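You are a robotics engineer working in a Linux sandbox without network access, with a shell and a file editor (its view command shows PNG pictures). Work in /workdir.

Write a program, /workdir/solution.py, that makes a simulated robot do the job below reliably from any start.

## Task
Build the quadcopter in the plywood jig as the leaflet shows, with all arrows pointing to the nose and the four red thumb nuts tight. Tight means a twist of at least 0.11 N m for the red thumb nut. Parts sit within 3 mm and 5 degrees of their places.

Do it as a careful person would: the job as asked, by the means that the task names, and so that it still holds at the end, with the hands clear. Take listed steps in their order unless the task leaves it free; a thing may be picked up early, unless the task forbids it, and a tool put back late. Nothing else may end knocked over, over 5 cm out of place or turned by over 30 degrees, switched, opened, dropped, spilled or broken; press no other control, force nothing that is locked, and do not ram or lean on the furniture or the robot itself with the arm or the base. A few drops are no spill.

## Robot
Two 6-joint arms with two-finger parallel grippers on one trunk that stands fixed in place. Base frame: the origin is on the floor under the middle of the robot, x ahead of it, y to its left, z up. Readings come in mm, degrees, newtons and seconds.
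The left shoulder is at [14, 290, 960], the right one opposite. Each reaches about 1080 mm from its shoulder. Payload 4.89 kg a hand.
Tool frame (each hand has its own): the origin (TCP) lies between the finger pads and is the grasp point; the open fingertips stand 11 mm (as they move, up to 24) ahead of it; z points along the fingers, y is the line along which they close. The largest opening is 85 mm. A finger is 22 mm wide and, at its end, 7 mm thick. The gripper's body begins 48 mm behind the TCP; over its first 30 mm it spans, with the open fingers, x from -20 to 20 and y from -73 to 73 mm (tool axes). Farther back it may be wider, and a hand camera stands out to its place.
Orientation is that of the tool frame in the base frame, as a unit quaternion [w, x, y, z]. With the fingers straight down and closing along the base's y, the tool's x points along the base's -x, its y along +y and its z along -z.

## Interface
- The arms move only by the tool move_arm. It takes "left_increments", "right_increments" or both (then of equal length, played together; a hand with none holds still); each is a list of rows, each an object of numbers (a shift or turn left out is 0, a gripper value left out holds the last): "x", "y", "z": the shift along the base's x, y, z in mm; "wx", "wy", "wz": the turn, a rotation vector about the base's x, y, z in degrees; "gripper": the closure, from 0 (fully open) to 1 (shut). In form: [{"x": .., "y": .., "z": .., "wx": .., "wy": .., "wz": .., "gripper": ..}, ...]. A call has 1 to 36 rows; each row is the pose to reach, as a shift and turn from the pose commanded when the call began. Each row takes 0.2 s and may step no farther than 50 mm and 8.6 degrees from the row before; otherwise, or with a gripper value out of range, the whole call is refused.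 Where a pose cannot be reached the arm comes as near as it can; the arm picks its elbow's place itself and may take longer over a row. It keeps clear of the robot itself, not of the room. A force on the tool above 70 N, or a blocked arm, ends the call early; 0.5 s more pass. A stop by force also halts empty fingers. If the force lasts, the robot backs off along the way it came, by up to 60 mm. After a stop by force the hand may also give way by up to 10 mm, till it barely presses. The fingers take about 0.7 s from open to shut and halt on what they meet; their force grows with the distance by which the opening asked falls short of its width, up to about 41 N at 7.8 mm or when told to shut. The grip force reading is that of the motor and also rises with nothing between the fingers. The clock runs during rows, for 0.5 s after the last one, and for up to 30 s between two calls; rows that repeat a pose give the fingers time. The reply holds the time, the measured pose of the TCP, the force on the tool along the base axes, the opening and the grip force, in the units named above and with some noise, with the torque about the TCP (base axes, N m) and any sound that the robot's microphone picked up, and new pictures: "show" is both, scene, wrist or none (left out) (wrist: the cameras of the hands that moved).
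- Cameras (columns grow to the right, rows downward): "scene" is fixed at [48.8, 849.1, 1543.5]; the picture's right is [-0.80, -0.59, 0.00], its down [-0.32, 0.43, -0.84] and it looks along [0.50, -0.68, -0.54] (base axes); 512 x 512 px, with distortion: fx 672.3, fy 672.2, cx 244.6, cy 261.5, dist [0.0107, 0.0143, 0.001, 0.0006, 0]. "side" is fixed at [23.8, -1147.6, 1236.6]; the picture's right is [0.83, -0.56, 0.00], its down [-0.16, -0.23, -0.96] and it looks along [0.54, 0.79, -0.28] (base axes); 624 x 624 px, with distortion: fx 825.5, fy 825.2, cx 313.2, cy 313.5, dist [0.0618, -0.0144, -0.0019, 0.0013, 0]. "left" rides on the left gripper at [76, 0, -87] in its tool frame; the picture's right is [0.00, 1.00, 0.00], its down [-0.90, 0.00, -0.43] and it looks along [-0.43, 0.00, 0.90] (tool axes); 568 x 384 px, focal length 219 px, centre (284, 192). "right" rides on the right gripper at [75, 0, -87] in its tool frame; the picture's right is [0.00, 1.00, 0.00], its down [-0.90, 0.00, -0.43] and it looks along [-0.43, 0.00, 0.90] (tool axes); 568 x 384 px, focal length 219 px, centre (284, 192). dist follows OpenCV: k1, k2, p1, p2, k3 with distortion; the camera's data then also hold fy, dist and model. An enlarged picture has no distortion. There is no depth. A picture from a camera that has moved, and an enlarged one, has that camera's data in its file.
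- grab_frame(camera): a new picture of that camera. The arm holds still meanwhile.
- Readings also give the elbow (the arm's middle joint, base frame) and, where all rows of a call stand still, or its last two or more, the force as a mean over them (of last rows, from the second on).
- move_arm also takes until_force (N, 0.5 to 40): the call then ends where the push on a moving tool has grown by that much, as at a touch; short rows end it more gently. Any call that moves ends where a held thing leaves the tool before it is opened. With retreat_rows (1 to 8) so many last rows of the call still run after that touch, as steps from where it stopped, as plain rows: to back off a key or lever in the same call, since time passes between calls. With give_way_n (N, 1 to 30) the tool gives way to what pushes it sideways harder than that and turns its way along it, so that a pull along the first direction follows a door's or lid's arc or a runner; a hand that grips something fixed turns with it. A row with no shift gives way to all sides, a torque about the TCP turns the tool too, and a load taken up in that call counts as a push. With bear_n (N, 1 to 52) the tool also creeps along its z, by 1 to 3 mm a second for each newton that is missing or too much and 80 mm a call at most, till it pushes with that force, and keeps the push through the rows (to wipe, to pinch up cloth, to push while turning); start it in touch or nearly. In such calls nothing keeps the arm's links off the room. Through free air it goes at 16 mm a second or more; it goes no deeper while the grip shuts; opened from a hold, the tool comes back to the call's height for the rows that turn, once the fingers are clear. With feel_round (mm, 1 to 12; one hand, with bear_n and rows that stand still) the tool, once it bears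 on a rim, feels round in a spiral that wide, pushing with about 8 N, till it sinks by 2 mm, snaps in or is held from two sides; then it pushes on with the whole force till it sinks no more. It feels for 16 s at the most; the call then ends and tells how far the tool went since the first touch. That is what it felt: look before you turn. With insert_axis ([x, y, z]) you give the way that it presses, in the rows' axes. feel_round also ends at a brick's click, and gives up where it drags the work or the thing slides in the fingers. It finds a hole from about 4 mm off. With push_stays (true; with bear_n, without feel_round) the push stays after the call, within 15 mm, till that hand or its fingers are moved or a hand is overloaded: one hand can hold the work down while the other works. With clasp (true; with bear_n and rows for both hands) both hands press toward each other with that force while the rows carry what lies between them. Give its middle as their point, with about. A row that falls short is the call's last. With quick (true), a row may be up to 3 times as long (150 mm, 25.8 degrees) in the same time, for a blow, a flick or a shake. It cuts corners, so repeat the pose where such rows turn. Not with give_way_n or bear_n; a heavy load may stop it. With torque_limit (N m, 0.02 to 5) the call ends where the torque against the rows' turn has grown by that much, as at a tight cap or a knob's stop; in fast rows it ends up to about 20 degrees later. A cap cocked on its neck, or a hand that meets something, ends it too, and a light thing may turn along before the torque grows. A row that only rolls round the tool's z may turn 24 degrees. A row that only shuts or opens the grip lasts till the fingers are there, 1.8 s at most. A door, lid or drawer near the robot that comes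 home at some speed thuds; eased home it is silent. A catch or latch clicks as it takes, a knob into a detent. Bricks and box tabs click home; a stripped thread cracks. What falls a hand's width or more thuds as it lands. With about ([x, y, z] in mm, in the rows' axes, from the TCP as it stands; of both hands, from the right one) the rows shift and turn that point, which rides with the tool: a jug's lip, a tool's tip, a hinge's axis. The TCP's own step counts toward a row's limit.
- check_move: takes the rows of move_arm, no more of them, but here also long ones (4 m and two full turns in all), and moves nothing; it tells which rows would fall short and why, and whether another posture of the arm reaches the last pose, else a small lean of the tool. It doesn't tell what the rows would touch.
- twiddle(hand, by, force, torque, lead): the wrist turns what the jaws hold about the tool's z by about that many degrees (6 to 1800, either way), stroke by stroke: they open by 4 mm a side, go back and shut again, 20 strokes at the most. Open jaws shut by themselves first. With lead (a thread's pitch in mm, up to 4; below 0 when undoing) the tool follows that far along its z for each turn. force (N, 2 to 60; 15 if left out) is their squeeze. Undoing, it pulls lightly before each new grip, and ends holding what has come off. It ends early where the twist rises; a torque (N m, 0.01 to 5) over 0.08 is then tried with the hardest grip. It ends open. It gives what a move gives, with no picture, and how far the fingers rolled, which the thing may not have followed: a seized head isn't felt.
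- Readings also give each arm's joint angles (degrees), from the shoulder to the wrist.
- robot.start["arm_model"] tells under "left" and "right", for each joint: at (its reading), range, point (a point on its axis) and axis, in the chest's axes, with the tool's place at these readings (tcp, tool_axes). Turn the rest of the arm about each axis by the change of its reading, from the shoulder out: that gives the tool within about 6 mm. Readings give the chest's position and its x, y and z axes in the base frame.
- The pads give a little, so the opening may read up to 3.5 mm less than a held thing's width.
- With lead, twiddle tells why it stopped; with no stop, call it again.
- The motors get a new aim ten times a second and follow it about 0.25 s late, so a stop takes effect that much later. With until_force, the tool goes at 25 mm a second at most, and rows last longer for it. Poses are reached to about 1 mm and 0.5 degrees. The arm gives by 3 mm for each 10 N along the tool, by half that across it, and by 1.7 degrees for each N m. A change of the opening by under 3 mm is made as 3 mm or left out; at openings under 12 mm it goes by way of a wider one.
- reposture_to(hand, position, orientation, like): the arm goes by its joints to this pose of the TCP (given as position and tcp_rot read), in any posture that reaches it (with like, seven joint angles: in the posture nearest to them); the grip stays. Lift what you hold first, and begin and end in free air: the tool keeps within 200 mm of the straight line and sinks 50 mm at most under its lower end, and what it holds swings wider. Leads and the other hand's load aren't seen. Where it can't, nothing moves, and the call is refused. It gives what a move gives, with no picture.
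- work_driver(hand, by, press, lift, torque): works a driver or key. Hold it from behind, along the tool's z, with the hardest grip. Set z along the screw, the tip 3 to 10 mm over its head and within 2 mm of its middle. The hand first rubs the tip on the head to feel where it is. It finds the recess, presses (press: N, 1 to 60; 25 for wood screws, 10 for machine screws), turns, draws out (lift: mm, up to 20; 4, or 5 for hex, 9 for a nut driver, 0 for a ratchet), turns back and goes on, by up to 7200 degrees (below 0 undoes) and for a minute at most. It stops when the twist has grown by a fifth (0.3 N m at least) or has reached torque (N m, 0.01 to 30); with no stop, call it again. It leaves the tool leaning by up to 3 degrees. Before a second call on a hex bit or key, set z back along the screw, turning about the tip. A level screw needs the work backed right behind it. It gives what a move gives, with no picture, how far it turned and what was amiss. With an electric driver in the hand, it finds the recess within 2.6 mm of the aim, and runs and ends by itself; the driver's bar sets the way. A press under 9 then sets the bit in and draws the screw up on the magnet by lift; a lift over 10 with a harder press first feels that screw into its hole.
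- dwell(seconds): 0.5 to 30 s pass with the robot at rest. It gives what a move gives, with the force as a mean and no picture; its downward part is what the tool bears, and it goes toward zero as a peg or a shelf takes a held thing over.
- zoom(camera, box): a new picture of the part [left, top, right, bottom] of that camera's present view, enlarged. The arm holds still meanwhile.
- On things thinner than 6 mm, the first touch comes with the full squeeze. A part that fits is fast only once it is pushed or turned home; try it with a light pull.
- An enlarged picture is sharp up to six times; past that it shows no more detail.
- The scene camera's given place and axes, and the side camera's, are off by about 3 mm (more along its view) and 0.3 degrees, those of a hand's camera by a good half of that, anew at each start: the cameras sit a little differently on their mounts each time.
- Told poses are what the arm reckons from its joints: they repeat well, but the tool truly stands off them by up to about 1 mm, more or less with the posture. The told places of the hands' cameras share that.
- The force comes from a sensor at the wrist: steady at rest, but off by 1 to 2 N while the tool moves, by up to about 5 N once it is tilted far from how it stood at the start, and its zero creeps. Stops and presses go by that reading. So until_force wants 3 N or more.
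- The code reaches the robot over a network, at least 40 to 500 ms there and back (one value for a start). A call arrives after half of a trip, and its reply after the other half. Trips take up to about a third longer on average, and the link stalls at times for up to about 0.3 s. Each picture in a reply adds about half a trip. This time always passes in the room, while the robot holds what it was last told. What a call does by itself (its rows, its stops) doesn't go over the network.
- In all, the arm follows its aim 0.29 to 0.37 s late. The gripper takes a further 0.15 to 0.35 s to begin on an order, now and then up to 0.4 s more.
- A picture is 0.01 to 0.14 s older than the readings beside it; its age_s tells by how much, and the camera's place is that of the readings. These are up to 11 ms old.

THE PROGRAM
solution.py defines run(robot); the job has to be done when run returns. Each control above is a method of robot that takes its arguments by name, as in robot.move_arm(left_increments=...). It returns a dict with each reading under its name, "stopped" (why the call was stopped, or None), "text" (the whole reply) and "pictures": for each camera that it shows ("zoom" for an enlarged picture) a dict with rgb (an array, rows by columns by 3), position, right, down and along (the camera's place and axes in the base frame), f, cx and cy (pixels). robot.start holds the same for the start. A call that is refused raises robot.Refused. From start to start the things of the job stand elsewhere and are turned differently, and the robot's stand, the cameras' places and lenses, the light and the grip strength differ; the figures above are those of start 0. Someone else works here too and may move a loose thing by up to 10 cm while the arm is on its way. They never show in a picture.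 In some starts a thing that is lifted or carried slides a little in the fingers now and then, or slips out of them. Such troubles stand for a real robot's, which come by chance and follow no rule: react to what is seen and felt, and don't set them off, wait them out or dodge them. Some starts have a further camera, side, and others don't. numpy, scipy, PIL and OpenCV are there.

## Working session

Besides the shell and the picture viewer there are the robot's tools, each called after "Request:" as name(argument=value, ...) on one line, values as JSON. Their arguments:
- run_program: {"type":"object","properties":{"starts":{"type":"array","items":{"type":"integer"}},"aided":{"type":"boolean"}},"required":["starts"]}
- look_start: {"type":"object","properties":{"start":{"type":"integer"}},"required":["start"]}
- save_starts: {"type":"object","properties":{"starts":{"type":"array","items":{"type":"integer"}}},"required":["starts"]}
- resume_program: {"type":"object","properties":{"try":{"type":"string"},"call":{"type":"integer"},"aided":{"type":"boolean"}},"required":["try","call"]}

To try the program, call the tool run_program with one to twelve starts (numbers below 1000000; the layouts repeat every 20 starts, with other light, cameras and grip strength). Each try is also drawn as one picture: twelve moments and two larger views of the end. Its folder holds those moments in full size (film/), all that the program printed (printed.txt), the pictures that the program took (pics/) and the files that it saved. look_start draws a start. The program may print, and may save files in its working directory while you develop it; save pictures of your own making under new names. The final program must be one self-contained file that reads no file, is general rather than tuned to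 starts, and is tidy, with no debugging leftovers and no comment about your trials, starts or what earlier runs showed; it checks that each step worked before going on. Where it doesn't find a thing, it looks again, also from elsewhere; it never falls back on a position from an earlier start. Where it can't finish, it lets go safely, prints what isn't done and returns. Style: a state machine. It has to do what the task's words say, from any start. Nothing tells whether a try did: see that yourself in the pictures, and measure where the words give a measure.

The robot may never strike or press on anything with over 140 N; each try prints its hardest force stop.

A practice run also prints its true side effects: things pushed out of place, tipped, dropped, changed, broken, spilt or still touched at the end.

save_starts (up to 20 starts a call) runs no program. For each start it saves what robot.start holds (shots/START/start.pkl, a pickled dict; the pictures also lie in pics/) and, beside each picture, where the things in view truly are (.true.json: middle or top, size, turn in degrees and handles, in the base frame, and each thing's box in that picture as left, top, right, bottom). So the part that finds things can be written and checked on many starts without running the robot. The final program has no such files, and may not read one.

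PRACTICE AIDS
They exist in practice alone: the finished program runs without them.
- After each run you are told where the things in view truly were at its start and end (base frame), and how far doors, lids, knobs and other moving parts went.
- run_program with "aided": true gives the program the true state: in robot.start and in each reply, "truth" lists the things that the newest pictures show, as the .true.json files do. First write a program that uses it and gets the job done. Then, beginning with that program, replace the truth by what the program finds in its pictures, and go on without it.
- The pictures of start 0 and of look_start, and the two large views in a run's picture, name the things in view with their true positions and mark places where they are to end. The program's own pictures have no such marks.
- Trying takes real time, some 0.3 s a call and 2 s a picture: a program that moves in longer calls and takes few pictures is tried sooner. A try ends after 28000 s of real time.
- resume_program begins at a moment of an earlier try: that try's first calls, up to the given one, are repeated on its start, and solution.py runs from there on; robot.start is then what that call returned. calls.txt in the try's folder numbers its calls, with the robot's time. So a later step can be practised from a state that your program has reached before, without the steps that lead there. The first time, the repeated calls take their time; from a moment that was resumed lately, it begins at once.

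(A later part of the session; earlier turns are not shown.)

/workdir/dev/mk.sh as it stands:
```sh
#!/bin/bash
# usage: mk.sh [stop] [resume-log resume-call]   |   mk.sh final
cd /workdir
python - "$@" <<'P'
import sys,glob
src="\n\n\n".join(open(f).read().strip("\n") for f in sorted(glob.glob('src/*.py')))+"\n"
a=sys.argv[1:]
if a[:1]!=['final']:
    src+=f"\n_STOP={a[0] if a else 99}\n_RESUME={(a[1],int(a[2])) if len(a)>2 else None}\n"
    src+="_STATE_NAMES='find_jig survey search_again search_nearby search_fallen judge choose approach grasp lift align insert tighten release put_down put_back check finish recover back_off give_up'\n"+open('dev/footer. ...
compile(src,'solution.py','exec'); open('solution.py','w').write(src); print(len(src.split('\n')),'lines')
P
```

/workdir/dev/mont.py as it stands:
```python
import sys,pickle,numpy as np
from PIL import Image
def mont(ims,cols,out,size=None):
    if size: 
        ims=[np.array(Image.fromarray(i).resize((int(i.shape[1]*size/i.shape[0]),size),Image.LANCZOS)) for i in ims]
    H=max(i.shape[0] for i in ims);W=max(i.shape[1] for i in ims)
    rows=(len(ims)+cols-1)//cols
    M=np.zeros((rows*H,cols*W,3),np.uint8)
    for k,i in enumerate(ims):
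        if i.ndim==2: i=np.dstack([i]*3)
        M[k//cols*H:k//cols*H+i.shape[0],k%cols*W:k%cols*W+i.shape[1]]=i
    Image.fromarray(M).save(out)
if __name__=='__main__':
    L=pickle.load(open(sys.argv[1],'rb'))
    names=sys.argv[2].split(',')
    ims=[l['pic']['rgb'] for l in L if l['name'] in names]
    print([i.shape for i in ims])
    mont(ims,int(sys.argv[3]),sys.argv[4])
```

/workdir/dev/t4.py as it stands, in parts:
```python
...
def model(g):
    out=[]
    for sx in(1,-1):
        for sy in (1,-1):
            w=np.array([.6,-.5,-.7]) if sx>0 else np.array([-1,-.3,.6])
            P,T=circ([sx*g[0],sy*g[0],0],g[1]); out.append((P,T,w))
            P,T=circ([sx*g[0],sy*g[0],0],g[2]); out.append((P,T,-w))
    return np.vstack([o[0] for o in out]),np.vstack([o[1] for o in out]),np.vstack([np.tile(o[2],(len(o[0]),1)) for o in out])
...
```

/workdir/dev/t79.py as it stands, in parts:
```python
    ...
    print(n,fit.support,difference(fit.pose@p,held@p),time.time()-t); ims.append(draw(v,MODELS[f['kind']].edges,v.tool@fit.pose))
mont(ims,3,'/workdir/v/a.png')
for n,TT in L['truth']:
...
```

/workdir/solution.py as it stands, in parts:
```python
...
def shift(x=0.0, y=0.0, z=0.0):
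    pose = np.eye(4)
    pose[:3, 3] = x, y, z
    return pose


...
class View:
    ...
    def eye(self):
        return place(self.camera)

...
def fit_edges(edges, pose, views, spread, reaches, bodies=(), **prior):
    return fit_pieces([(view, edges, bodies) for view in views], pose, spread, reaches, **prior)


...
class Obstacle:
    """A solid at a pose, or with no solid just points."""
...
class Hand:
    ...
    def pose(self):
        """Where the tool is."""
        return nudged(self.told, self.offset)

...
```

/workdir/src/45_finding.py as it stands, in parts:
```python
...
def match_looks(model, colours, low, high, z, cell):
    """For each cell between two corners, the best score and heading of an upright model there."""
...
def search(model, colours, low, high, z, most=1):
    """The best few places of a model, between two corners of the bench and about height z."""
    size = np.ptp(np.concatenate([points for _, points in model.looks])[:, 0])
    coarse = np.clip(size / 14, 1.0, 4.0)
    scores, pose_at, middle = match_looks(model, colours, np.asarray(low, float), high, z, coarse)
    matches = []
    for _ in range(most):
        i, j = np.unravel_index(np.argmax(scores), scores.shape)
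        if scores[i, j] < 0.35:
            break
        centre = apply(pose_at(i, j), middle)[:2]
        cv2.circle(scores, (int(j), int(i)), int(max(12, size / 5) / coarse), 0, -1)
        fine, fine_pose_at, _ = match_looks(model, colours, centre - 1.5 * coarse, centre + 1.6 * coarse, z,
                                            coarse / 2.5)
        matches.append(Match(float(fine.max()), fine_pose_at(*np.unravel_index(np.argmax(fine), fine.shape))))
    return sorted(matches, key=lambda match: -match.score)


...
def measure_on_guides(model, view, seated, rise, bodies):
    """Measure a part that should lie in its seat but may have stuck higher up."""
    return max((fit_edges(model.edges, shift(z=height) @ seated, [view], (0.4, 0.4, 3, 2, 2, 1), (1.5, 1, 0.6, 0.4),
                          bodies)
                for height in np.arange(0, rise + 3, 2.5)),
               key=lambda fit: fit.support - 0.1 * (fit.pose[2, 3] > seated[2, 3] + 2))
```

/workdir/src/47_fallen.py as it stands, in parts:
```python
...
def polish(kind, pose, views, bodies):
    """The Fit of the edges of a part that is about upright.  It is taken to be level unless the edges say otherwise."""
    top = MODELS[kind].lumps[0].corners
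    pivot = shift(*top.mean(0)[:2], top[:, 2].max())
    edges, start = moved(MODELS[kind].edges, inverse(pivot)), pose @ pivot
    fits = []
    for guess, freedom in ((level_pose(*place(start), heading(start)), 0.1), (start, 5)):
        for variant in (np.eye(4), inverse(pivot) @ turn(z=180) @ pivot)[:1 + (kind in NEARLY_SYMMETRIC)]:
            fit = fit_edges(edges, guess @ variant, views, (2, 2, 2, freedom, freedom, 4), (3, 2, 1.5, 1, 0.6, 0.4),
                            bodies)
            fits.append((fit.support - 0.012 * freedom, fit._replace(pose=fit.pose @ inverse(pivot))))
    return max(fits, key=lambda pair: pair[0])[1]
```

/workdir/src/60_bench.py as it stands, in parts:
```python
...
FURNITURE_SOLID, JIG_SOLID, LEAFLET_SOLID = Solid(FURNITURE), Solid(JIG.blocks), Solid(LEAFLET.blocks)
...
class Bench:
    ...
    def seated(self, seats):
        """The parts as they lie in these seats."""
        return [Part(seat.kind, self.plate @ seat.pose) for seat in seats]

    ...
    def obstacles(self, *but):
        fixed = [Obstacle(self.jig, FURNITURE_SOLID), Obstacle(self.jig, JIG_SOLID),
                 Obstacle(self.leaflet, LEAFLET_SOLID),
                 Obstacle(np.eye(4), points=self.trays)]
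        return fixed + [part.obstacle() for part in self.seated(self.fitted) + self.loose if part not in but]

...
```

```bash
cd /workdir; python - <<'P'
def sub(f,a,b):
    s=open(f).read(); assert s.count(a)==1,(f,a,s.count(a)); open(f,'w').write(s.replace(a,b))
sub('src/60_bench.py','''                 Obstacle(self.leaflet, LEAFLET_SOLID),
                 Obstacle(np.eye(4), points=self.trays)]''','''                 Obstacle(self.leaflet, LEAFLET_SOLID), Obstacle(np.eye(4), points=self.trays)]''')
sub('src/45_finding.py','''        fine, fine_pose_at, _ = match_looks(model, colours, centre - 1.5 * coarse, centre + 1.6 * coarse, z,
                                            coarse / 2.5)''','''        window = centre - 1.5 * coarse, centre + 1.6 * coarse
        fine, fine_pose_at, _ = match_looks(model, colours, *window, z, coarse / 2.5)''')
sub('src/45_finding.py','''    return max((fit_edges(model.edges, shift(z=height) @ seated, [view], (0.4, 0.4, 3, 2, 2, 1), (1.5, 1, 0.6, 0.4),
                          bodies)
                for height in np.arange(0, rise + 3, 2.5)),
               key=lambda fit: fit.support - 0.1 * (fit.pose[2, 3] > seated[2, 3] + 2))''','''    guesses = [shift(z=height) @ seated for height in np.arange(0, rise + 3, 2.5)]
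    fits = [fit_edges(model.edges, pose, [view], (0.4, 0.4, 3, 2, 2, 1), (1.5, 1, 0.6, 0.4), bodies) for pose in guesses]
    return max(fits, key=lambda fit: fit.support - 0.1 * (fit.pose[2, 3] > seated[2, 3] + 2))''')
sub('src/47_fallen.py','''            fit = fit_edges(edges, guess @ variant, views, (2, 2, 2, freedom, freedom, 4), (3, 2, 1.5, 1, 0.6, 0.4),
                            bodies)''','''            spread = 2, 2, 2, freedom, freedom, 4
            fit = fit_edges(edges, guess @ variant, views, spread, (3, 2, 1.5, 1, 0.6, 0.4), bodies)''')
P
python dev/rewrap.py; dev/mk.sh final; python - <<'P'
import ast,re,collections
s=open('/workdir/solution.py').read(); t=ast.parse(s)
words=collections.Counter(re.findall(r'\w+',s))
for n in ast.walk(t):
    if isinstance(n,(ast.FunctionDef,ast.ClassDef)) and words[n.name]<2: print('unused def',n.name)
    if isinstance(n,ast.FunctionDef):
        loads={x.id for x in ast.walk(n) if isinstance(x,ast.Name) and isinstance(x.ctx,ast.Load)}
        st={x.id for x in ast.walk(n) if isinstance(x,ast.Name) and isinstance(x.ctx,ast.Store)}|{a.arg for a in n.args.args}
        if st-loads-{'_','self'}: print('unused local',n.name,st-loads-{'_'})
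    if isinstance(n,ast.Attribute) and isinstance(n.ctx,ast.Store) and words[n.attr]<2: print('attr',n.attr)
for n in t.body:
    if isinstance(n,ast.Assign):
        for x in ast.walk(n):
            if isinstance(x,ast.Name) and isinstance(x.ctx,ast.Store) and words[x.id]<2: print('unused const',x.id)
import builtins
defined={x.id for x in ast.walk(t) if isinstance(x,ast.Name) and isinstance(x.ctx,ast.Store)}|{n.name for n in ast.walk(t) if isinstance(n,(ast.FunctionDef,ast.ClassDef))}|{a.arg for a in ast.walk(t) if isinstance(a,ast.arg)}|{(a.asname or a.name) for a in ast.walk(t) if isinstance(a,ast.alias)}|set(dir(builtins))
print('undefined',{x.id for x in ast.walk(t) if isinstance(x,ast.Name)}-defined)
print([ (i+1,len(l)) for i,l in enumerate(s.split('\n')) if len(l)>120])
P
grep -n -i "trial\|start [0-9]\|earlier run\|debug\|TODO\|truth\|open(" solution.py; cat dev/core.py | head -20
```

```text
    fits = [fit_edges(model.edges, pose, [view], (0.4, 0.4, 3, 2, 2, 1), (1.5, 1, 0.6, 0.4), bodies)
            for pose in guesses]
2203 lines
unused local skin_of {'row'}
unused def __getitem__
undefined set()
[]
809:# The stages of a search: step size, rounds, trials for each candidate, candidates kept and points on the skin.
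import glob,pickle,sys,time
sys.path.insert(0,'/workdir/dev'); sys.path.insert(0,'/workdir')
for _f in sorted(glob.glob('/workdir/src/*.py')): exec(compile(open(_f).read(),_f,'exec'))
np.set_printoptions(precision=2, suppress=True, linewidth=170)
from mont import mont
from truth_list import truth
def log(s):
    return pickle.load(open(glob.glob(f'/workdir/runs/00[89]_start{s}/log.pkl')[0],'rb'))
def mount_from(c): 
    m=turn(*c[3:])@CAMERA; m[:3,3]=place(CAMERA)+c[:3]; return m
def draw(view,edges,pose,bodies=(),im=None,reach=0.4,k=1):
    im=cv2.resize((255*(view.rgb/255.)**0.75).astype(np.uint8),None,fx=k,fy=k,interpolation=cv2.INTER_CUBIC) if im is None else im
    l,_,n,w=match_edges(view,edges,pose,reach,bodies)
    if len(l):
        P=apply(pose,l); e=abs(((P-view.eye)*n).sum(1))
        for p,ok in zip((view.project(P)+.5)*k-.5,(w>.2)&(e<.25)):
            cv2.circle(im,(int(p[0]*16),int(p[1]*16)),14,(0,255,0) if ok else (255,0,255),-1,cv2.LINE_AA,4)
    return im
JIGS={0:(785,-20,180),1:(785,130,180),2:(785,130,180),3:(785,130,180),4:(785,-20,180),5:(785,30,180),6:(715,176,135),7:(835,130,180),8:(785,-20,180),9:(785,80,180),10:(785,80,180),11:(785,130,180),12:(835,-20,180),13:(785,80,180),14:(785,80,180),15:(712,179,135),16:(785,30,180),17:(785,30,180),18:(785,80,180),19:(835,80,180)}
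MT=pickle.load(open('/workdir/dev/mounts.pkl','rb'))
```

```bash
cd /workdir; sed -i 's/# The stages of a search: step size, rounds, trials for each candidate, candidates kept and points on the skin./# The stages of a search: step size, rounds, steps from each candidate, candidates kept and points on the skin./' src/47_fallen.py; dev/mk.sh final; cd dev; export OMP_NUM_THREADS=1; (python plan.py > /tmp/plan.txt 2>&1 &) ; python reg.py > /tmp/reg.txt 2>&1; tail -8 /tmp/reg.txt | cut -c1-200; sleep 5; tail -22 /tmp/plan.txt | cut -c1-160
```

```text
2203 lines
018_start20 cpu 13 miss {} min thumb nut:0.73 spacer:0.76 blue arm:0.85
     OFF camera pod 0.98 [4.7 0.2] [ 626. -199.  740.]  | false spacer:0.54 spacer:0.49 spacer:0.48
018_start22 cpu 13 miss {} min video transmitter:0.79 camera pod:0.79 blue arm:0.82  | false spacer:0.45 spacer:0.44 speed controller:0.44
018_start23 cpu 13 miss {} min speed controller:0.66 thumb nut:0.75 thumb nut:0.77  | false spacer:0.47 spacer:0.45 spacer:0.45
018_start24 cpu 13 miss {} min orange arm:0.74 blue arm:0.82 spacer:0.83  | false spacer:0.48 spacer:0.48 spacer:0.41
018_start25 cpu 14 miss {} min thumb nut:0.71 spacer:0.72 video transmitter:0.80  | false spacer:0.51 spacer:0.49 spacer:0.48
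018_start28 cpu 15 miss {'speed controller': 1} min orange arm:0.83 blue arm:0.84 stud plate:0.85  | false spacer:0.55 video transmitter:0.51 spacer:0.47
018_start31 cpu 15 miss {} min thumb nut:0.74 thumb nut:0.79 stud plate:0.80  | false spacer:0.52 spacer:0.49 spacer:0.48
0: sc:L-10/10  [22s]
1: sc:L10/10 vt:~R/3[-15,90]  [28s]
2: sc:L10/10 fc:L-10/11  [22s]
3: sc:L-10/10 vt:~R/2[-15,90]  [22s]
4: sc:R10/12  [29s]
5: sc:L-10/10  [22s]
6: sc:L10/10  [25s]
7: sc:L10/11 fc:L10/11 vt:~R/4[-15,90] s:R-30/11 tn:~R-40/18[15,90]  [22s]
8: !!speed controller[]  [24s]
9: sc:~R30/16[-15,-90] sc:L10/11 fc:~R-30/20[-15,90] vt:R-10/10 s:R-30/11  [30s]
10: sc:L10/10 vt:R-10/10  [27s]
11: sc:L-10/10 fc:~R-20/12[-15,90]  [29s]
12: sc:R/12 vt:R-10/10 tn:~R-47/22[105,-30]  [26s]
13: sc:L-10/10 fc:R-20/20 vt:R-10/10  [25s]
14: sc:L-10/10 vt:R-10/10  [29s]
15: sc:L10/10  [28s]
16: sc:L-10/11 vt:R10/10  [27s]
17: sc:L-10/10 vt:R-10/9  [24s]
18: sc:L-10/10 vt:R-10/10  [30s]
19: sc:L-20/13 fc:L-10/10 vt:~R/3[-15,90] vt:L/11 tn:~R/3[15,90] tn:~R-30/15[15,90]  [29s]
018_start24: sc:R10/12  [22s]
```

```bash
cd /workdir; cp -r src dev/src_025; cp solution.py dev/final_025.py; md5sum solution.py; tail -5 solution.py
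```

```text
5df41bb348e50f7a51cf429faead4281  solution.py
            print("The quadcopter is built and its four thumb nuts are tight.")


def run(robot):
    Builder(robot).run()
```

Request:
run_program(starts=[100,101,102,103,104,105,106,107,108,109])

```text
start 100: the program ran to its end; ended at 1385 s after 384 calls; force stops 0; side effects: none; picture: runs/025_start100/film.png
truly, at the start (base frame, mm): stud plate middle [845.0, -192.0, 774.0], turned -151.0 degrees; orange motor arm middle [700.0, 227.0, 771.0], turned -88.0 degrees; orange motor arm middle [667.0, 59.0, 767.0], turned 172.0 degrees; blue motor arm middle [633.0, 241.0, 761.0], turned -104.0 degrees; blue motor arm middle [894.0, 227.0, 771.0], turned -92.0 degrees; battery deck middle [875.0, -373.0, 756.0], turned -88.0 degrees; speed controller middle [691.0, -236.0, 745.0], turned -89.0 degrees; flight controller middle [721.0, -306.0, 744.0], turned 162.0 degrees; camera pod middle [624.0, -204.0, 752.0], turned -12.0 degrees; video transmitter middle [644.0, -318.0, 756.0], turned -90.0 degrees; frame spacer middle [718.0, -410.0, 755.0], turned 69.0 degrees; frame spacer middle [645.0, -369.0, 755.0], turned -53.0 degrees; frame spacer middle [759.0, -406.0, 755.0], turned -166.0 degrees; frame spacer middle [603.0, -368.0, 755.0], turned -63.0 degrees; red thumb nut middle [611.0, -57.0, 746.0], turned -90.0 degrees; red thumb nut middle [623.0, -261.0, 746.0], turned -68.0 degrees
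truly, at the end (base frame, mm): stud plate middle [785.0, -20.0, 784.0], turned -90.0 degrees; orange motor arm middle [721.0, -84.0, 778.0], turned -135.0 degrees; orange motor arm middle [720.0, 44.0, 778.0], turned 136.0 degrees; blue motor arm middle [849.0, -84.0, 778.0], turned -45.0 degrees; blue motor arm middle [848.0, 44.0, 778.0], turned 45.0 degrees; battery deck middle [785.0, -20.0, 801.0], turned -90.0 degrees; speed controller middle [790.0, -20.0, 774.0], turned -89.0 degrees; flight controller middle [785.0, -20.0, 784.0], turned -89.0 degrees; camera pod middle [716.0, -21.0, 775.0], turned -90.0 degrees; video transmitter middle [863.0, -19.0, 779.0], turned -89.0 degrees; frame spacer middle [753.0, 12.0, 784.0], turned 40.0 degrees; frame spacer middle [817.0, 12.0, 784.0], turned 7.0 degrees; frame spacer middle [817.0, -52.0, 784.0], turned 157.0 degrees; frame spacer middle [753.0, -52.0, 784.0], turned -25.0 degrees; red thumb nut middle [753.0, -52.0, 807.0], turned -47.0 degrees; red thumb nut middle [817.0, -52.0, 807.0], turned -41.0 degrees
The quadcopter is built and its four thumb nuts are tight.

start 101: the program ran to its end; ended at 1734 s after 495 calls; force stops 0; side effects: none; picture: runs/025_start101/film.png
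truly, at the start (base frame, mm): stud plate middle [854.0, -52.0, 777.0], turned 162.0 degrees; orange motor arm middle [652.0, 361.0, 767.0], turned -99.0 degrees; orange motor arm middle [792.0, 370.0, 771.0], turned -91.0 degrees; blue motor arm middle [743.0, 380.0, 771.0], turned -92.0 degrees; blue motor arm middle [873.0, 374.0, 771.0], turned -95.0 degrees; battery deck middle [863.0, -203.0, 756.0], turned -90.0 degrees; speed controller middle [691.0, -54.0, 745.0], turned -123.0 degrees; flight controller middle [726.0, -138.0, 745.0], turned -90.0 degrees; camera pod middle [617.0, -165.0, 752.0], turned -90.0 degrees; video transmitter middle [829.0, -290.0, 756.0], turned -97.0 degrees; frame spacer middle [616.0, 211.0, 755.0], turned -14.0 degrees; frame spacer middle [614.0, 103.0, 755.0], turned 128.0 degrees; frame spacer middle [725.0, -263.0, 755.0], turned -166.0 degrees; frame spacer middle [644.0, 67.0, 755.0], turned 115.0 degrees; red thumb nut middle [605.0, -16.0, 746.0], turned -101.0 degrees; red thumb nut middle [606.0, -117.0, 746.0], turned -172.0 degrees
truly, at the end (base frame, mm): stud plate middle [785.0, 130.0, 784.0], turned -90.0 degrees; orange motor arm middle [721.0, 195.0, 778.0], turned 135.0 degrees; orange motor arm middle [720.0, 67.0, 778.0], turned -136.0 degrees; blue motor arm middle [849.0, 194.0, 778.0], turned 45.0 degrees; blue motor arm middle [848.0, 66.0, 778.0], turned -45.0 degrees; battery deck middle [785.0, 130.0, 801.0], turned -90.0 degrees; speed controller middle [789.0, 130.0, 774.0], turned -90.0 degrees; flight controller middle [784.0, 130.0, 784.0], turned -90.0 degrees; camera pod middle [716.0, 130.0, 775.0], turned -90.0 degrees; video transmitter middle [863.0, 130.0, 779.0], turned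 -90.0 degrees; frame spacer middle [753.0, 98.0, 784.0], turned 46.0 degrees; frame spacer middle [753.0, 162.0, 784.0], turned 112.0 degrees; frame spacer middle [817.0, 162.0, 784.0], turned -74.0 degrees; frame spacer middle [817.0, 98.0, 784.0], turned 67.0 degrees; red thumb nut middle [817.0, 98.0, 807.0], turned -117.0 degrees; red thumb nut middle [753.0, 162.0, 807.0], turned -154.0 degrees
The quadcopter is built and its four thumb nuts are tight.

start 102: the program ran to its end; ended at 1572 s after 405 calls; force stops 0; side effects: none; picture: runs/025_start102/film.png
truly, at the start (base frame, mm): stud plate middle [777.0, 27.0, 776.0], turned 142.0 degrees; orange motor arm middle [700.0, 377.0, 771.0], turned -88.0 degrees; orange motor arm middle [619.0, 335.0, 761.0], turned -71.0 degrees; blue motor arm middle [820.0, 351.0, 767.0], turned -76.0 degrees; blue motor arm middle [894.0, 377.0, 771.0], turned -92.0 degrees; battery deck middle [863.0, -203.0, 756.0], turned -90.0 degrees; speed controller middle [727.0, -71.0, 745.0], turned -74.0 degrees; flight controller middle [678.0, -282.0, 744.0], turned 110.0 degrees; camera pod middle [739.0, -148.0, 752.0], turned 37.0 degrees; video transmitter middle [643.0, -197.0, 756.0], turned -45.0 degrees; frame spacer middle [655.0, -120.0, 755.0], turned -53.0 degrees; frame spacer middle [644.0, 212.0, 755.0], turned 15.0 degrees; frame spacer middle [833.0, -281.0, 755.0], turned 171.0 degrees; frame spacer middle [628.0, 91.0, 755.0], turned -97.0 degrees; red thumb nut middle [663.0, -53.0, 746.0], turned -57.0 degrees; red thumb nut middle [623.0, 142.0, 746.0], turned -27.0 degrees
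truly, at the end (base frame, mm): stud plate middle [785.0, 130.0, 784.0], turned -90.0 degrees; orange motor arm middle [720.0, 67.0, 778.0], turned -136.0 degrees; orange motor arm middle [721.0, 195.0, 778.0], turned 135.0 degrees; blue motor arm middle [850.0, 193.0, 778.0], turned 44.0 degrees; blue motor arm middle [848.0, 65.0, 778.0], turned -46.0 degrees; battery deck middle [785.0, 130.0, 801.0], turned -91.0 degrees; speed controller middle [790.0, 130.0, 774.0], turned -91.0 degrees; flight controller middle [785.0, 130.0, 784.0], turned -91.0 degrees; camera pod middle [716.0, 130.0, 775.0], turned -91.0 degrees; video transmitter middle [864.0, 130.0, 779.0], turned -91.0 degrees; frame spacer middle [752.0, 98.0, 784.0], turned 22.0 degrees; frame spacer middle [816.0, 98.0, 784.0], turned -30.0 degrees; frame spacer middle [817.0, 162.0, 784.0], turned -146.0 degrees; frame spacer middle [753.0, 162.0, 784.0], turned -126.0 degrees; red thumb nut middle [817.0, 98.0, 807.0], turned -45.0 degrees; red thumb nut middle [817.0, 162.0, 807.0], turned -29.0 degrees
The quadcopter is built and its four thumb nuts are tight.

start 103: the program ran to its end; ended at 1391 s after 406 calls; force stops 0; side effects: none; picture: runs/025_start103/film.png
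truly, at the start (base frame, mm): stud plate middle [782.0, -26.0, 776.0], turned -33.0 degrees; orange motor arm middle [659.0, 386.0, 764.0], turned -45.0 degrees; orange motor arm middle [829.0, 377.0, 771.0], turned -91.0 degrees; blue motor arm middle [765.0, 377.0, 771.0], turned -89.0 degrees; blue motor arm middle [894.0, 377.0, 771.0], turned -92.0 degrees; battery deck middle [863.0, -203.0, 756.0], turned -90.0 degrees; speed controller middle [740.0, -52.0, 745.0], turned -90.0 degrees; flight controller middle [628.0, 176.0, 744.0], turned 0.0 degrees; camera pod middle [665.0, -275.0, 752.0], turned 139.0 degrees; video transmitter middle [741.0, -258.0, 756.0], turned -90.0 degrees; frame spacer middle [607.0, 14.0, 755.0], turned 86.0 degrees; frame spacer middle [627.0, 124.0, 755.0], turned -119.0 degrees; frame spacer middle [616.0, -130.0, 755.0], turned 165.0 degrees; frame spacer middle [603.0, -35.0, 755.0], turned -114.0 degrees; red thumb nut middle [603.0, -182.0, 746.0], turned -10.0 degrees; red thumb nut middle [828.0, -288.0, 746.0], turned -128.0 degrees
truly, at the end (base frame, mm): stud plate middle [785.0, 130.0, 784.0], turned -90.0 degrees; orange motor arm middle [721.0, 194.0, 778.0], turned 135.0 degrees; orange motor arm middle [721.0, 66.0, 778.0], turned -135.0 degrees; blue motor arm middle [849.0, 65.0, 778.0], turned -46.0 degrees; blue motor arm middle [850.0, 193.0, 778.0], turned 44.0 degrees; battery deck middle [785.0, 130.0, 801.0], turned -90.0 degrees; speed controller middle [790.0, 130.0, 774.0], turned -90.0 degrees; flight controller middle [785.0, 130.0, 784.0], turned -90.0 degrees; camera pod middle [717.0, 131.0, 775.0], turned -91.0 degrees; video transmitter middle [864.0, 129.0, 779.0], turned -91.0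 degrees; frame spacer middle [817.0, 162.0, 784.0], turned 156.0 degrees; frame spacer middle [817.0, 98.0, 784.0], turned -158.0 degrees; frame spacer middle [753.0, 162.0, 784.0], turned 169.0 degrees; frame spacer middle [753.0, 98.0, 784.0], turned -23.0 degrees; red thumb nut middle [817.0, 162.0, 807.0], turned 9.0 degrees; red thumb nut middle [753.0, 98.0, 807.0], turned -45.0 degrees
The quadcopter is built and its four thumb nuts are tight.

start 104: the program ran to its end; ended at 1383 s after 387 calls; force stops 0; side effects: none; picture: runs/025_start104/film.png
truly, at the start (base frame, mm): stud plate middle [804.0, -197.0, 778.0], turned 46.0 degrees; orange motor arm middle [621.0, 303.0, 764.0], turned -63.0 degrees; orange motor arm middle [783.0, 252.0, 771.0], turned -95.0 degrees; blue motor arm middle [718.0, 256.0, 771.0], turned -93.0 degrees; blue motor arm middle [848.0, 248.0, 771.0], turned -96.0 degrees; battery deck middle [898.0, -343.0, 756.0], turned -83.0 degrees; speed controller middle [668.0, -320.0, 745.0], turned 105.0 degrees; flight controller middle [710.0, -200.0, 745.0], turned -109.0 degrees; camera pod middle [658.0, -453.0, 752.0], turned 91.0 degrees; video transmitter middle [737.0, -406.0, 756.0], turned -125.0 degrees; frame spacer middle [621.0, -14.0, 755.0], turned 61.0 degrees; frame spacer middle [618.0, 87.0, 755.0], turned 26.0 degrees; frame spacer middle [613.0, -321.0, 755.0], turned 109.0 degrees; frame spacer middle [646.0, -127.0, 755.0], turned 41.0 degrees; red thumb nut middle [773.0, -331.0, 746.0], turned 162.0 degrees; red thumb nut middle [635.0, -181.0, 746.0], turned -178.0 degrees
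truly, at the end (base frame, mm): stud plate middle [785.0, -20.0, 784.0], turned -90.0 degrees; orange motor arm middle [720.0, 44.0, 778.0], turned 135.0 degrees; orange motor arm middle [721.0, -85.0, 778.0], turned -135.0 degrees; blue motor arm middle [848.0, 45.0, 778.0], turned 46.0 degrees; blue motor arm middle [849.0, -84.0, 778.0], turned -45.0 degrees; battery deck middle [784.0, -20.0, 801.0], turned -90.0 degrees; speed controller middle [790.0, -20.0, 774.0], turned -90.0 degrees; flight controller middle [785.0, -20.0, 784.0], turned -90.0 degrees; camera pod middle [716.0, -21.0, 775.0], turned -90.0 degrees; video transmitter middle [863.0, -19.0, 779.0], turned -89.0 degrees; frame spacer middle [752.0, 12.0, 784.0], turned 1.0 degrees; frame spacer middle [817.0, -52.0, 784.0], turned -48.0 degrees; frame spacer middle [753.0, -52.0, 784.0], turned 156.0 degrees; frame spacer middle [816.0, 12.0, 784.0], turned 88.0 degrees; red thumb nut middle [816.0, 12.0, 807.0], turned -168.0 degrees; red thumb nut middle [753.0, -52.0, 807.0], turned -164.0 degrees
The quadcopter is built and its four thumb nuts are tight.

start 105: the program ran to its end; ended at 1343 s after 420 calls; force stops 0; side effects: none; picture: runs/025_start105/film.png
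truly, at the start (base frame, mm): stud plate middle [857.0, -122.0, 775.0], turned 15.0 degrees; orange motor arm middle [648.0, 156.0, 766.0], turned -102.0 degrees; orange motor arm middle [807.0, 303.0, 771.0], turned -93.0 degrees; blue motor arm middle [743.0, 306.0, 771.0], turned -91.0 degrees; blue motor arm middle [873.0, 300.0, 771.0], turned -94.0 degrees; battery deck middle [863.0, -303.0, 756.0], turned -90.0 degrees; speed controller middle [741.0, -146.0, 745.0], turned -93.0 degrees; flight controller middle [661.0, -146.0, 744.0], turned 100.0 degrees; camera pod middle [736.0, -273.0, 752.0], turned 173.0 degrees; video transmitter middle [785.0, -385.0, 756.0], turned -85.0 degrees; frame spacer middle [698.0, -315.0, 755.0], turned 141.0 degrees; frame spacer middle [612.0, -105.0, 755.0], turned -80.0 degrees; frame spacer middle [641.0, -351.0, 755.0], turned 98.0 degrees; frame spacer middle [971.0, -265.0, 755.0], turned 114.0 degrees; red thumb nut middle [689.0, -252.0, 746.0], turned -34.0 degrees; red thumb nut middle [636.0, -53.0, 746.0], turned -123.0 degrees
truly, at the end (base frame, mm): stud plate middle [785.0, 30.0, 784.0], turned -90.0 degrees; orange motor arm middle [720.0, 94.0, 778.0], turned 135.0 degrees; orange motor arm middle [721.0, -34.0, 778.0], turned -135.0 degrees; blue motor arm middle [849.0, -34.0, 778.0], turned -45.0 degrees; blue motor arm middle [848.0, 94.0, 778.0], turned 45.0 degrees; battery deck middle [784.0, 30.0, 801.0], turned -90.0 degrees; speed controller middle [790.0, 30.0, 774.0], turned -89.0 degrees; flight controller middle [785.0, 30.0, 784.0], turned -89.0 degrees; camera pod middle [717.0, 29.0, 775.0], turned -90.0 degrees; video transmitter middle [863.0, 30.0, 779.0], turned -89.0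 degrees; frame spacer middle [753.0, -2.0, 784.0], turned -174.0 degrees; frame spacer middle [817.0, -2.0, 784.0], turned -141.0 degrees; frame spacer middle [752.0, 62.0, 784.0], turned 53.0 degrees; frame spacer middle [817.0, 62.0, 784.0], turned 146.0 degrees; red thumb nut middle [753.0, -2.0, 807.0], turned -21.0 degrees; red thumb nut middle [817.0, 62.0, 807.0], turned -64.0 degrees
The quadcopter is built and its four thumb nuts are tight.

start 106: the program ran to its end; ended at 1311 s after 402 calls; force stops 0; side effects: none; picture: runs/025_start106/film.png
truly, at the start (base frame, mm): stud plate middle [659.0, -60.0, 778.0], turned 48.0 degrees; orange motor arm middle [865.0, 438.0, 771.0], turned -141.0 degrees; orange motor arm middle [923.0, 316.0, 771.0], turned -136.0 degrees; blue motor arm middle [696.0, 388.0, 761.0], turned 37.0 degrees; blue motor arm middle [969.0, 270.0, 771.0], turned -137.0 degrees; battery deck middle [541.0, -109.0, 756.0], turned -137.0 degrees; speed controller middle [556.0, 89.0, 745.0], turned -139.0 degrees; flight controller middle [460.0, 128.0, 745.0], turned -88.0 degrees; camera pod middle [591.0, -270.0, 752.0], turned -36.0 degrees; video transmitter middle [333.0, 9.0, 756.0], turned 96.0 degrees; frame spacer middle [422.0, 2.0, 755.0], turned 146.0 degrees; frame spacer middle [524.0, 135.0, 755.0], turned -134.0 degrees; frame spacer middle [491.0, 183.0, 755.0], turned 21.0 degrees; frame spacer middle [472.0, -21.0, 755.0], turned -14.0 degrees; red thumb nut middle [455.0, 60.0, 746.0], turned -125.0 degrees; red thumb nut middle [487.0, 20.0, 746.0], turned -136.0 degrees
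truly, at the end (base frame, mm): stud plate middle [718.0, 173.0, 784.0], turned -135.0 degrees; orange motor arm middle [718.0, 264.0, 778.0], turned 89.0 degrees; orange motor arm middle [627.0, 174.0, 778.0], turned 180.0 degrees; blue motor arm middle [808.0, 174.0, 778.0], turned 1.0 degrees; blue motor arm middle [717.0, 83.0, 778.0], turned -91.0 degrees; battery deck middle [718.0, 173.0, 801.0], turned -135.0 degrees; speed controller middle [721.0, 170.0, 774.0], turned -135.0 degrees; flight controller middle [718.0, 173.0, 784.0], turned -135.0 degrees; camera pod middle [670.0, 222.0, 775.0], turned -136.0 degrees; video transmitter middle [773.0, 117.0, 779.0], turned -135.0 degrees; frame spacer middle [718.0, 218.0, 784.0], turned 101.0 degrees; frame spacer middle [763.0, 173.0, 784.0], turned -133.0 degrees; frame spacer middle [717.0, 128.0, 784.0], turned -69.0 degrees; frame spacer middle [673.0, 174.0, 784.0], turned 24.0 degrees; red thumb nut middle [673.0, 173.0, 807.0], turned -79.0 degrees; red thumb nut middle [763.0, 173.0, 807.0], turned -90.0 degrees
The quadcopter is built and its four thumb nuts are tight.

start 107: the program ran to its end; ended at 1504 s after 452 calls; force stops 0; side effects: none; picture: runs/025_start107/film.png
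truly, at the start (base frame, mm): stud plate middle [884.0, 67.0, 776.0], turned -92.0 degrees; orange motor arm middle [736.0, 388.0, 771.0], turned -87.0 degrees; orange motor arm middle [865.0, 391.0, 771.0], turned -90.0 degrees; blue motor arm middle [801.0, 389.0, 771.0], turned -88.0 degrees; blue motor arm middle [931.0, 392.0, 771.0], turned -91.0 degrees; battery deck middle [913.0, -203.0, 756.0], turned -90.0 degrees; speed controller middle [712.0, -204.0, 745.0], turned 98.0 degrees; flight controller middle [682.0, -269.0, 744.0], turned 1.0 degrees; camera pod middle [662.0, 51.0, 752.0], turned -64.0 degrees; video transmitter middle [800.0, -282.0, 756.0], turned -90.0 degrees; frame spacer middle [781.0, -52.0, 755.0], turned 62.0 degrees; frame spacer middle [806.0, -133.0, 755.0], turned 119.0 degrees; frame spacer middle [897.0, -276.0, 755.0], turned 1.0 degrees; frame spacer middle [682.0, -47.0, 755.0], turned -152.0 degrees; red thumb nut middle [693.0, -11.0, 746.0], turned 134.0 degrees; red thumb nut middle [711.0, -137.0, 746.0], turned 164.0 degrees
truly, at the end (base frame, mm): stud plate middle [835.0, 130.0, 784.0], turned -90.0 degrees; orange motor arm middle [771.0, 66.0, 778.0], turned -135.0 degrees; orange motor arm middle [770.0, 193.0, 778.0], turned 136.0 degrees; blue motor arm middle [900.0, 66.0, 778.0], turned -44.0 degrees; blue motor arm middle [899.0, 194.0, 778.0], turned 45.0 degrees; battery deck middle [835.0, 130.0, 801.0], turned -90.0 degrees; speed controller middle [840.0, 130.0, 774.0], turned -89.0 degrees; flight controller middle [835.0, 130.0, 784.0], turned -89.0 degrees; camera pod middle [766.0, 129.0, 775.0], turned -90.0 degrees; video transmitter middle [914.0, 131.0, 779.0], turned -89.0 degrees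; frame spacer middle [803.0, 162.0, 784.0], turned 46.0 degrees; frame spacer middle [867.0, 98.0, 784.0], turned 108.0 degrees; frame spacer middle [866.0, 162.0, 784.0], turned 32.0 degrees; frame spacer middle [803.0, 98.0, 784.0], turned -75.0 degrees; red thumb nut middle [803.0, 162.0, 807.0], turned 49.0 degrees; red thumb nut middle [867.0, 162.0, 807.0], turned 142.0 degrees
The quadcopter is built and its four thumb nuts are tight.

start 108: the program ran to its end; ended at 1472 s after 461 calls; force stops 0; side effects: none; picture: runs/025_start108/film.png
truly, at the start (base frame, mm): stud plate middle [741.0, -215.0, 776.0], turned -79.0 degrees; orange motor arm middle [632.0, 244.0, 761.0], turned -91.0 degrees; orange motor arm middle [829.0, 227.0, 771.0], turned -91.0 degrees; blue motor arm middle [765.0, 227.0, 771.0], turned -89.0 degrees; blue motor arm middle [894.0, 227.0, 771.0], turned -92.0 degrees; battery deck middle [863.0, -353.0, 756.0], turned -90.0 degrees; speed controller middle [755.0, -214.0, 745.0], turned -99.0 degrees; flight controller middle [681.0, -330.0, 745.0], turned 87.0 degrees; camera pod middle [675.0, -422.0, 752.0], turned -90.0 degrees; video transmitter middle [761.0, -438.0, 756.0], turned -90.0 degrees; frame spacer middle [618.0, -234.0, 755.0], turned -29.0 degrees; frame spacer middle [631.0, -144.0, 755.0], turned -24.0 degrees; frame spacer middle [755.0, -350.0, 755.0], turned -92.0 degrees; frame spacer middle [907.0, -436.0, 755.0], turned -9.0 degrees; red thumb nut middle [731.0, -392.0, 746.0], turned -155.0 degrees; red thumb nut middle [637.0, -100.0, 746.0], turned 59.0 degrees
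truly, at the end (base frame, mm): stud plate middle [785.0, -20.0, 784.0], turned -90.0 degrees; orange motor arm middle [721.0, 44.0, 778.0], turned 135.0 degrees; orange motor arm middle [721.0, -84.0, 778.0], turned -135.0 degrees; blue motor arm middle [849.0, 44.0, 778.0], turned 45.0 degrees; blue motor arm middle [849.0, -85.0, 778.0], turned -45.0 degrees; battery deck middle [785.0, -20.0, 801.0], turned -90.0 degrees; speed controller middle [791.0, -20.0, 774.0], turned -90.0 degrees; flight controller middle [785.0, -20.0, 784.0], turned -90.0 degrees; camera pod middle [717.0, -20.0, 775.0], turned -90.0 degrees; video transmitter middle [864.0, -20.0, 779.0], turned -90.0 degrees; frame spacer middle [817.0, 12.0, 784.0], turned 25.0 degrees; frame spacer middle [753.0, 12.0, 784.0], turned -82.0 degrees; frame spacer middle [817.0, -52.0, 784.0], turned -136.0 degrees; frame spacer middle [753.0, -52.0, 784.0], turned 52.0 degrees; red thumb nut middle [817.0, 12.0, 807.0], turned 160.0 degrees; red thumb nut middle [817.0, -52.0, 807.0], turned 119.0 degrees
The quadcopter is built and its four thumb nuts are tight.

start 109: the program ran to its end; ended at 1416 s after 420 calls; force stops 0; side effects: none; picture: runs/025_start109/film.png
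truly, at the start (base frame, mm): stud plate middle [800.0, -92.0, 778.0], turned -152.0 degrees; orange motor arm middle [633.0, 335.0, 761.0], turned -75.0 degrees; orange motor arm middle [844.0, 301.0, 767.0], turned -90.0 degrees; blue motor arm middle [755.0, 352.0, 771.0], turned 83.0 degrees; blue motor arm middle [894.0, 327.0, 771.0], turned -92.0 degrees; battery deck middle [863.0, -253.0, 756.0], turned -90.0 degrees; speed controller middle [674.0, -95.0, 745.0], turned -112.0 degrees; flight controller middle [1026.0, -116.0, 745.0], turned 141.0 degrees; camera pod middle [681.0, -188.0, 752.0], turned 151.0 degrees; video transmitter middle [649.0, -328.0, 756.0], turned -141.0 degrees; frame spacer middle [697.0, -240.0, 755.0], turned -31.0 degrees; frame spacer middle [618.0, -33.0, 755.0], turned -143.0 degrees; frame spacer middle [1043.0, -189.0, 755.0], turned -57.0 degrees; frame spacer middle [636.0, -191.0, 755.0], turned 167.0 degrees; red thumb nut middle [633.0, 177.0, 746.0], turned -89.0 degrees; red thumb nut middle [618.0, 94.0, 746.0], turned -86.0 degrees
truly, at the end (base frame, mm): stud plate middle [785.0, 80.0, 784.0], turned -90.0 degrees; orange motor arm middle [721.0, 16.0, 778.0], turned -135.0 degrees; orange motor arm middle [722.0, 144.0, 778.0], turned 135.0 degrees; blue motor arm middle [849.0, 15.0, 778.0], turned -46.0 degrees; blue motor arm middle [850.0, 144.0, 778.0], turned 45.0 degrees; battery deck middle [785.0, 80.0, 801.0], turned -91.0 degrees; speed controller middle [790.0, 80.0, 774.0], turned -90.0 degrees; flight controller middle [785.0, 80.0, 784.0], turned -90.0 degrees; camera pod middle [717.0, 81.0, 775.0], turned -90.0 degrees; video transmitter middle [864.0, 80.0, 779.0], turned -90.0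 degrees; frame spacer middle [753.0, 48.0, 784.0], turned 25.0 degrees; frame spacer middle [817.0, 48.0, 784.0], turned -159.0 degrees; frame spacer middle [817.0, 112.0, 784.0], turned -37.0 degrees; frame spacer middle [754.0, 112.0, 784.0], turned 115.0 degrees; red thumb nut middle [817.0, 112.0, 807.0], turned -154.0 degrees; red thumb nut middle [817.0, 48.0, 807.0], turned -40.0 degrees
The quadcopter is built and its four thumb nuts are tight.
```

```bash
cd /workdir; ls runs/025_start100 runs/025_start100/film; ls runs/025_start100/pics | tail -4; grep -c twiddle runs/025_start10*/calls.txt; grep twiddle runs/025_start100/calls.txt | head -12; python -c "
from PIL import Image
print(Image.open('runs/025_start100/film.png').size)"
```

```text
runs/025_start100:
calls.txt
film
film.png
pics
printed.txt
solution.py

runs/025_start100/film:
00_0s.png
01_33s.png
02_78s.png
03_133s.png
04_167s.png
05_244s.png
06_307s.png
07_438s.png
08_553s.png
09_888s.png
10_1166s.png
11_1385s.png
422_zoom.json
422_zoom.png
434_zoom.json
434_zoom.png
runs/025_start100/calls.txt:12
runs/025_start101/calls.txt:15
runs/025_start102/calls.txt:15
runs/025_start103/calls.txt:14
runs/025_start104/calls.txt:12
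runs/025_start105/calls.txt:12
runs/025_start106/calls.txt:12
runs/025_start107/calls.txt:16
runs/025_start108/calls.txt:12
runs/025_start109/calls.txt:13
303 691.4 s twiddle
307 774.4 s twiddle
308 787.7 s twiddle
327 888.0 s twiddle
331 972.2 s twiddle
332 985.7 s twiddle
351 1082.5 s twiddle
355 1166.5 s twiddle
356 1180.2 s twiddle
375 1277.2 s twiddle
379 1362.6 s twiddle
380 1376.4 s twiddle
(1280, 1000)
```

View /workdir/runs/025_start101/film.png

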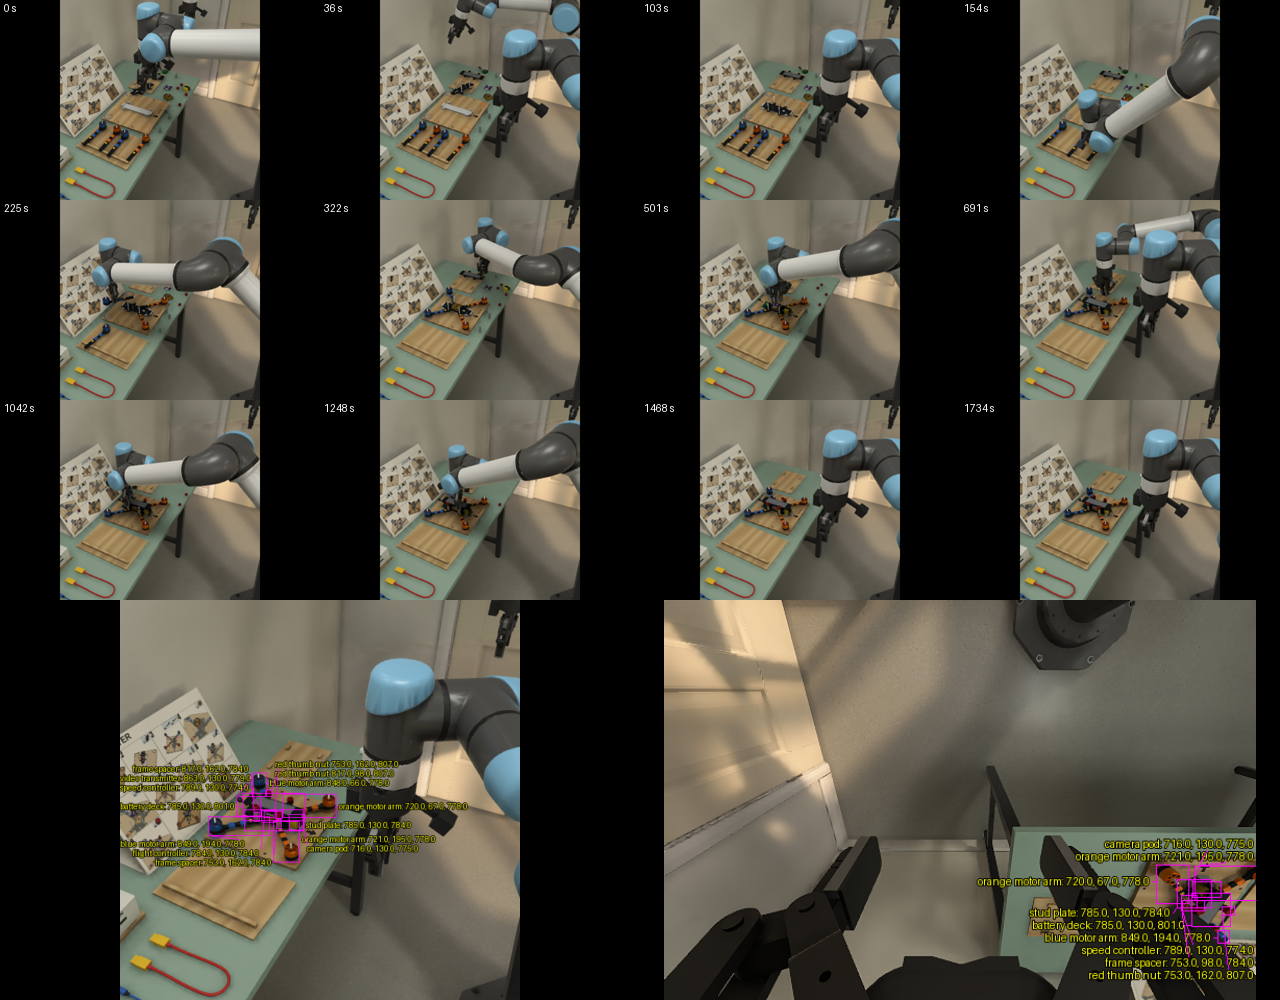

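```bash
cd /workdir/dev; cat > nuts.py <<'P'
# nuts.py BATCH : the close-up after each nut's last twiddle, one row for each start
import sys,glob,re,numpy as np,cv2
from PIL import Image
from mont import mont
ims=[]
for d in sorted(glob.glob(f'/workdir/runs/{sys.argv[1]}_start*')):
    calls=[l.split()[-1] for l in open(d+'/calls.txt') if re.match(r'\s*\d+ ',l)]
    pics=sorted(glob.glob(d+'/pics/*_zoom.png'),key=lambda p:int(p.split('/')[-1].split('_')[0]))
    zooms=[i for i,c in enumerate(calls) if c=='zoom']; assert len(zooms)==len(pics),(len(zooms),len(pics))
    ks=[k for k,i in enumerate(zooms) if k and 'twiddle' in calls[zooms[k-1]:i]]
    ends=[sum(1 for j in range(zooms[k-1],zooms[k]-1) if calls[j]==calls[j+1]=='twiddle') for k in ks]
    print(d.split('/')[-1],len(ks),'tightenings; with a final twist:',ends)
    for k in ks[-4:]:
        im=(255*(np.array(Image.open(pics[k]).convert('RGB'))/255.)**.75).astype(np.uint8); im=cv2.resize(im,(227,154),interpolation=cv2.INTER_AREA)
        cv2.putText(im,d.split('start')[-1],(3,14),0,.5,(255,255,0),1); ims.append(im)
mont(ims,8,'/workdir/v/a.png')
P
python nuts.py 025
```

```text
025_start100 4 tightenings; with a final twist: [1, 1, 1, 1]
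025_start101 4 tightenings; with a final twist: [1, 1, 1, 1]
025_start102 4 tightenings; with a final twist: [1, 1, 1, 1]
025_start103 4 tightenings; with a final twist: [1, 1, 1, 1]
025_start104 4 tightenings; with a final twist: [1, 1, 1, 1]
025_start105 4 tightenings; with a final twist: [1, 1, 1, 1]
025_start106 4 tightenings; with a final twist: [1, 1, 1, 1]
025_start107 4 tightenings; with a final twist: [1, 1, 1, 1]
025_start108 4 tightenings; with a final twist: [1, 1, 1, 1]
025_start109 4 tightenings; with a final twist: [1, 1, 1, 1]
```

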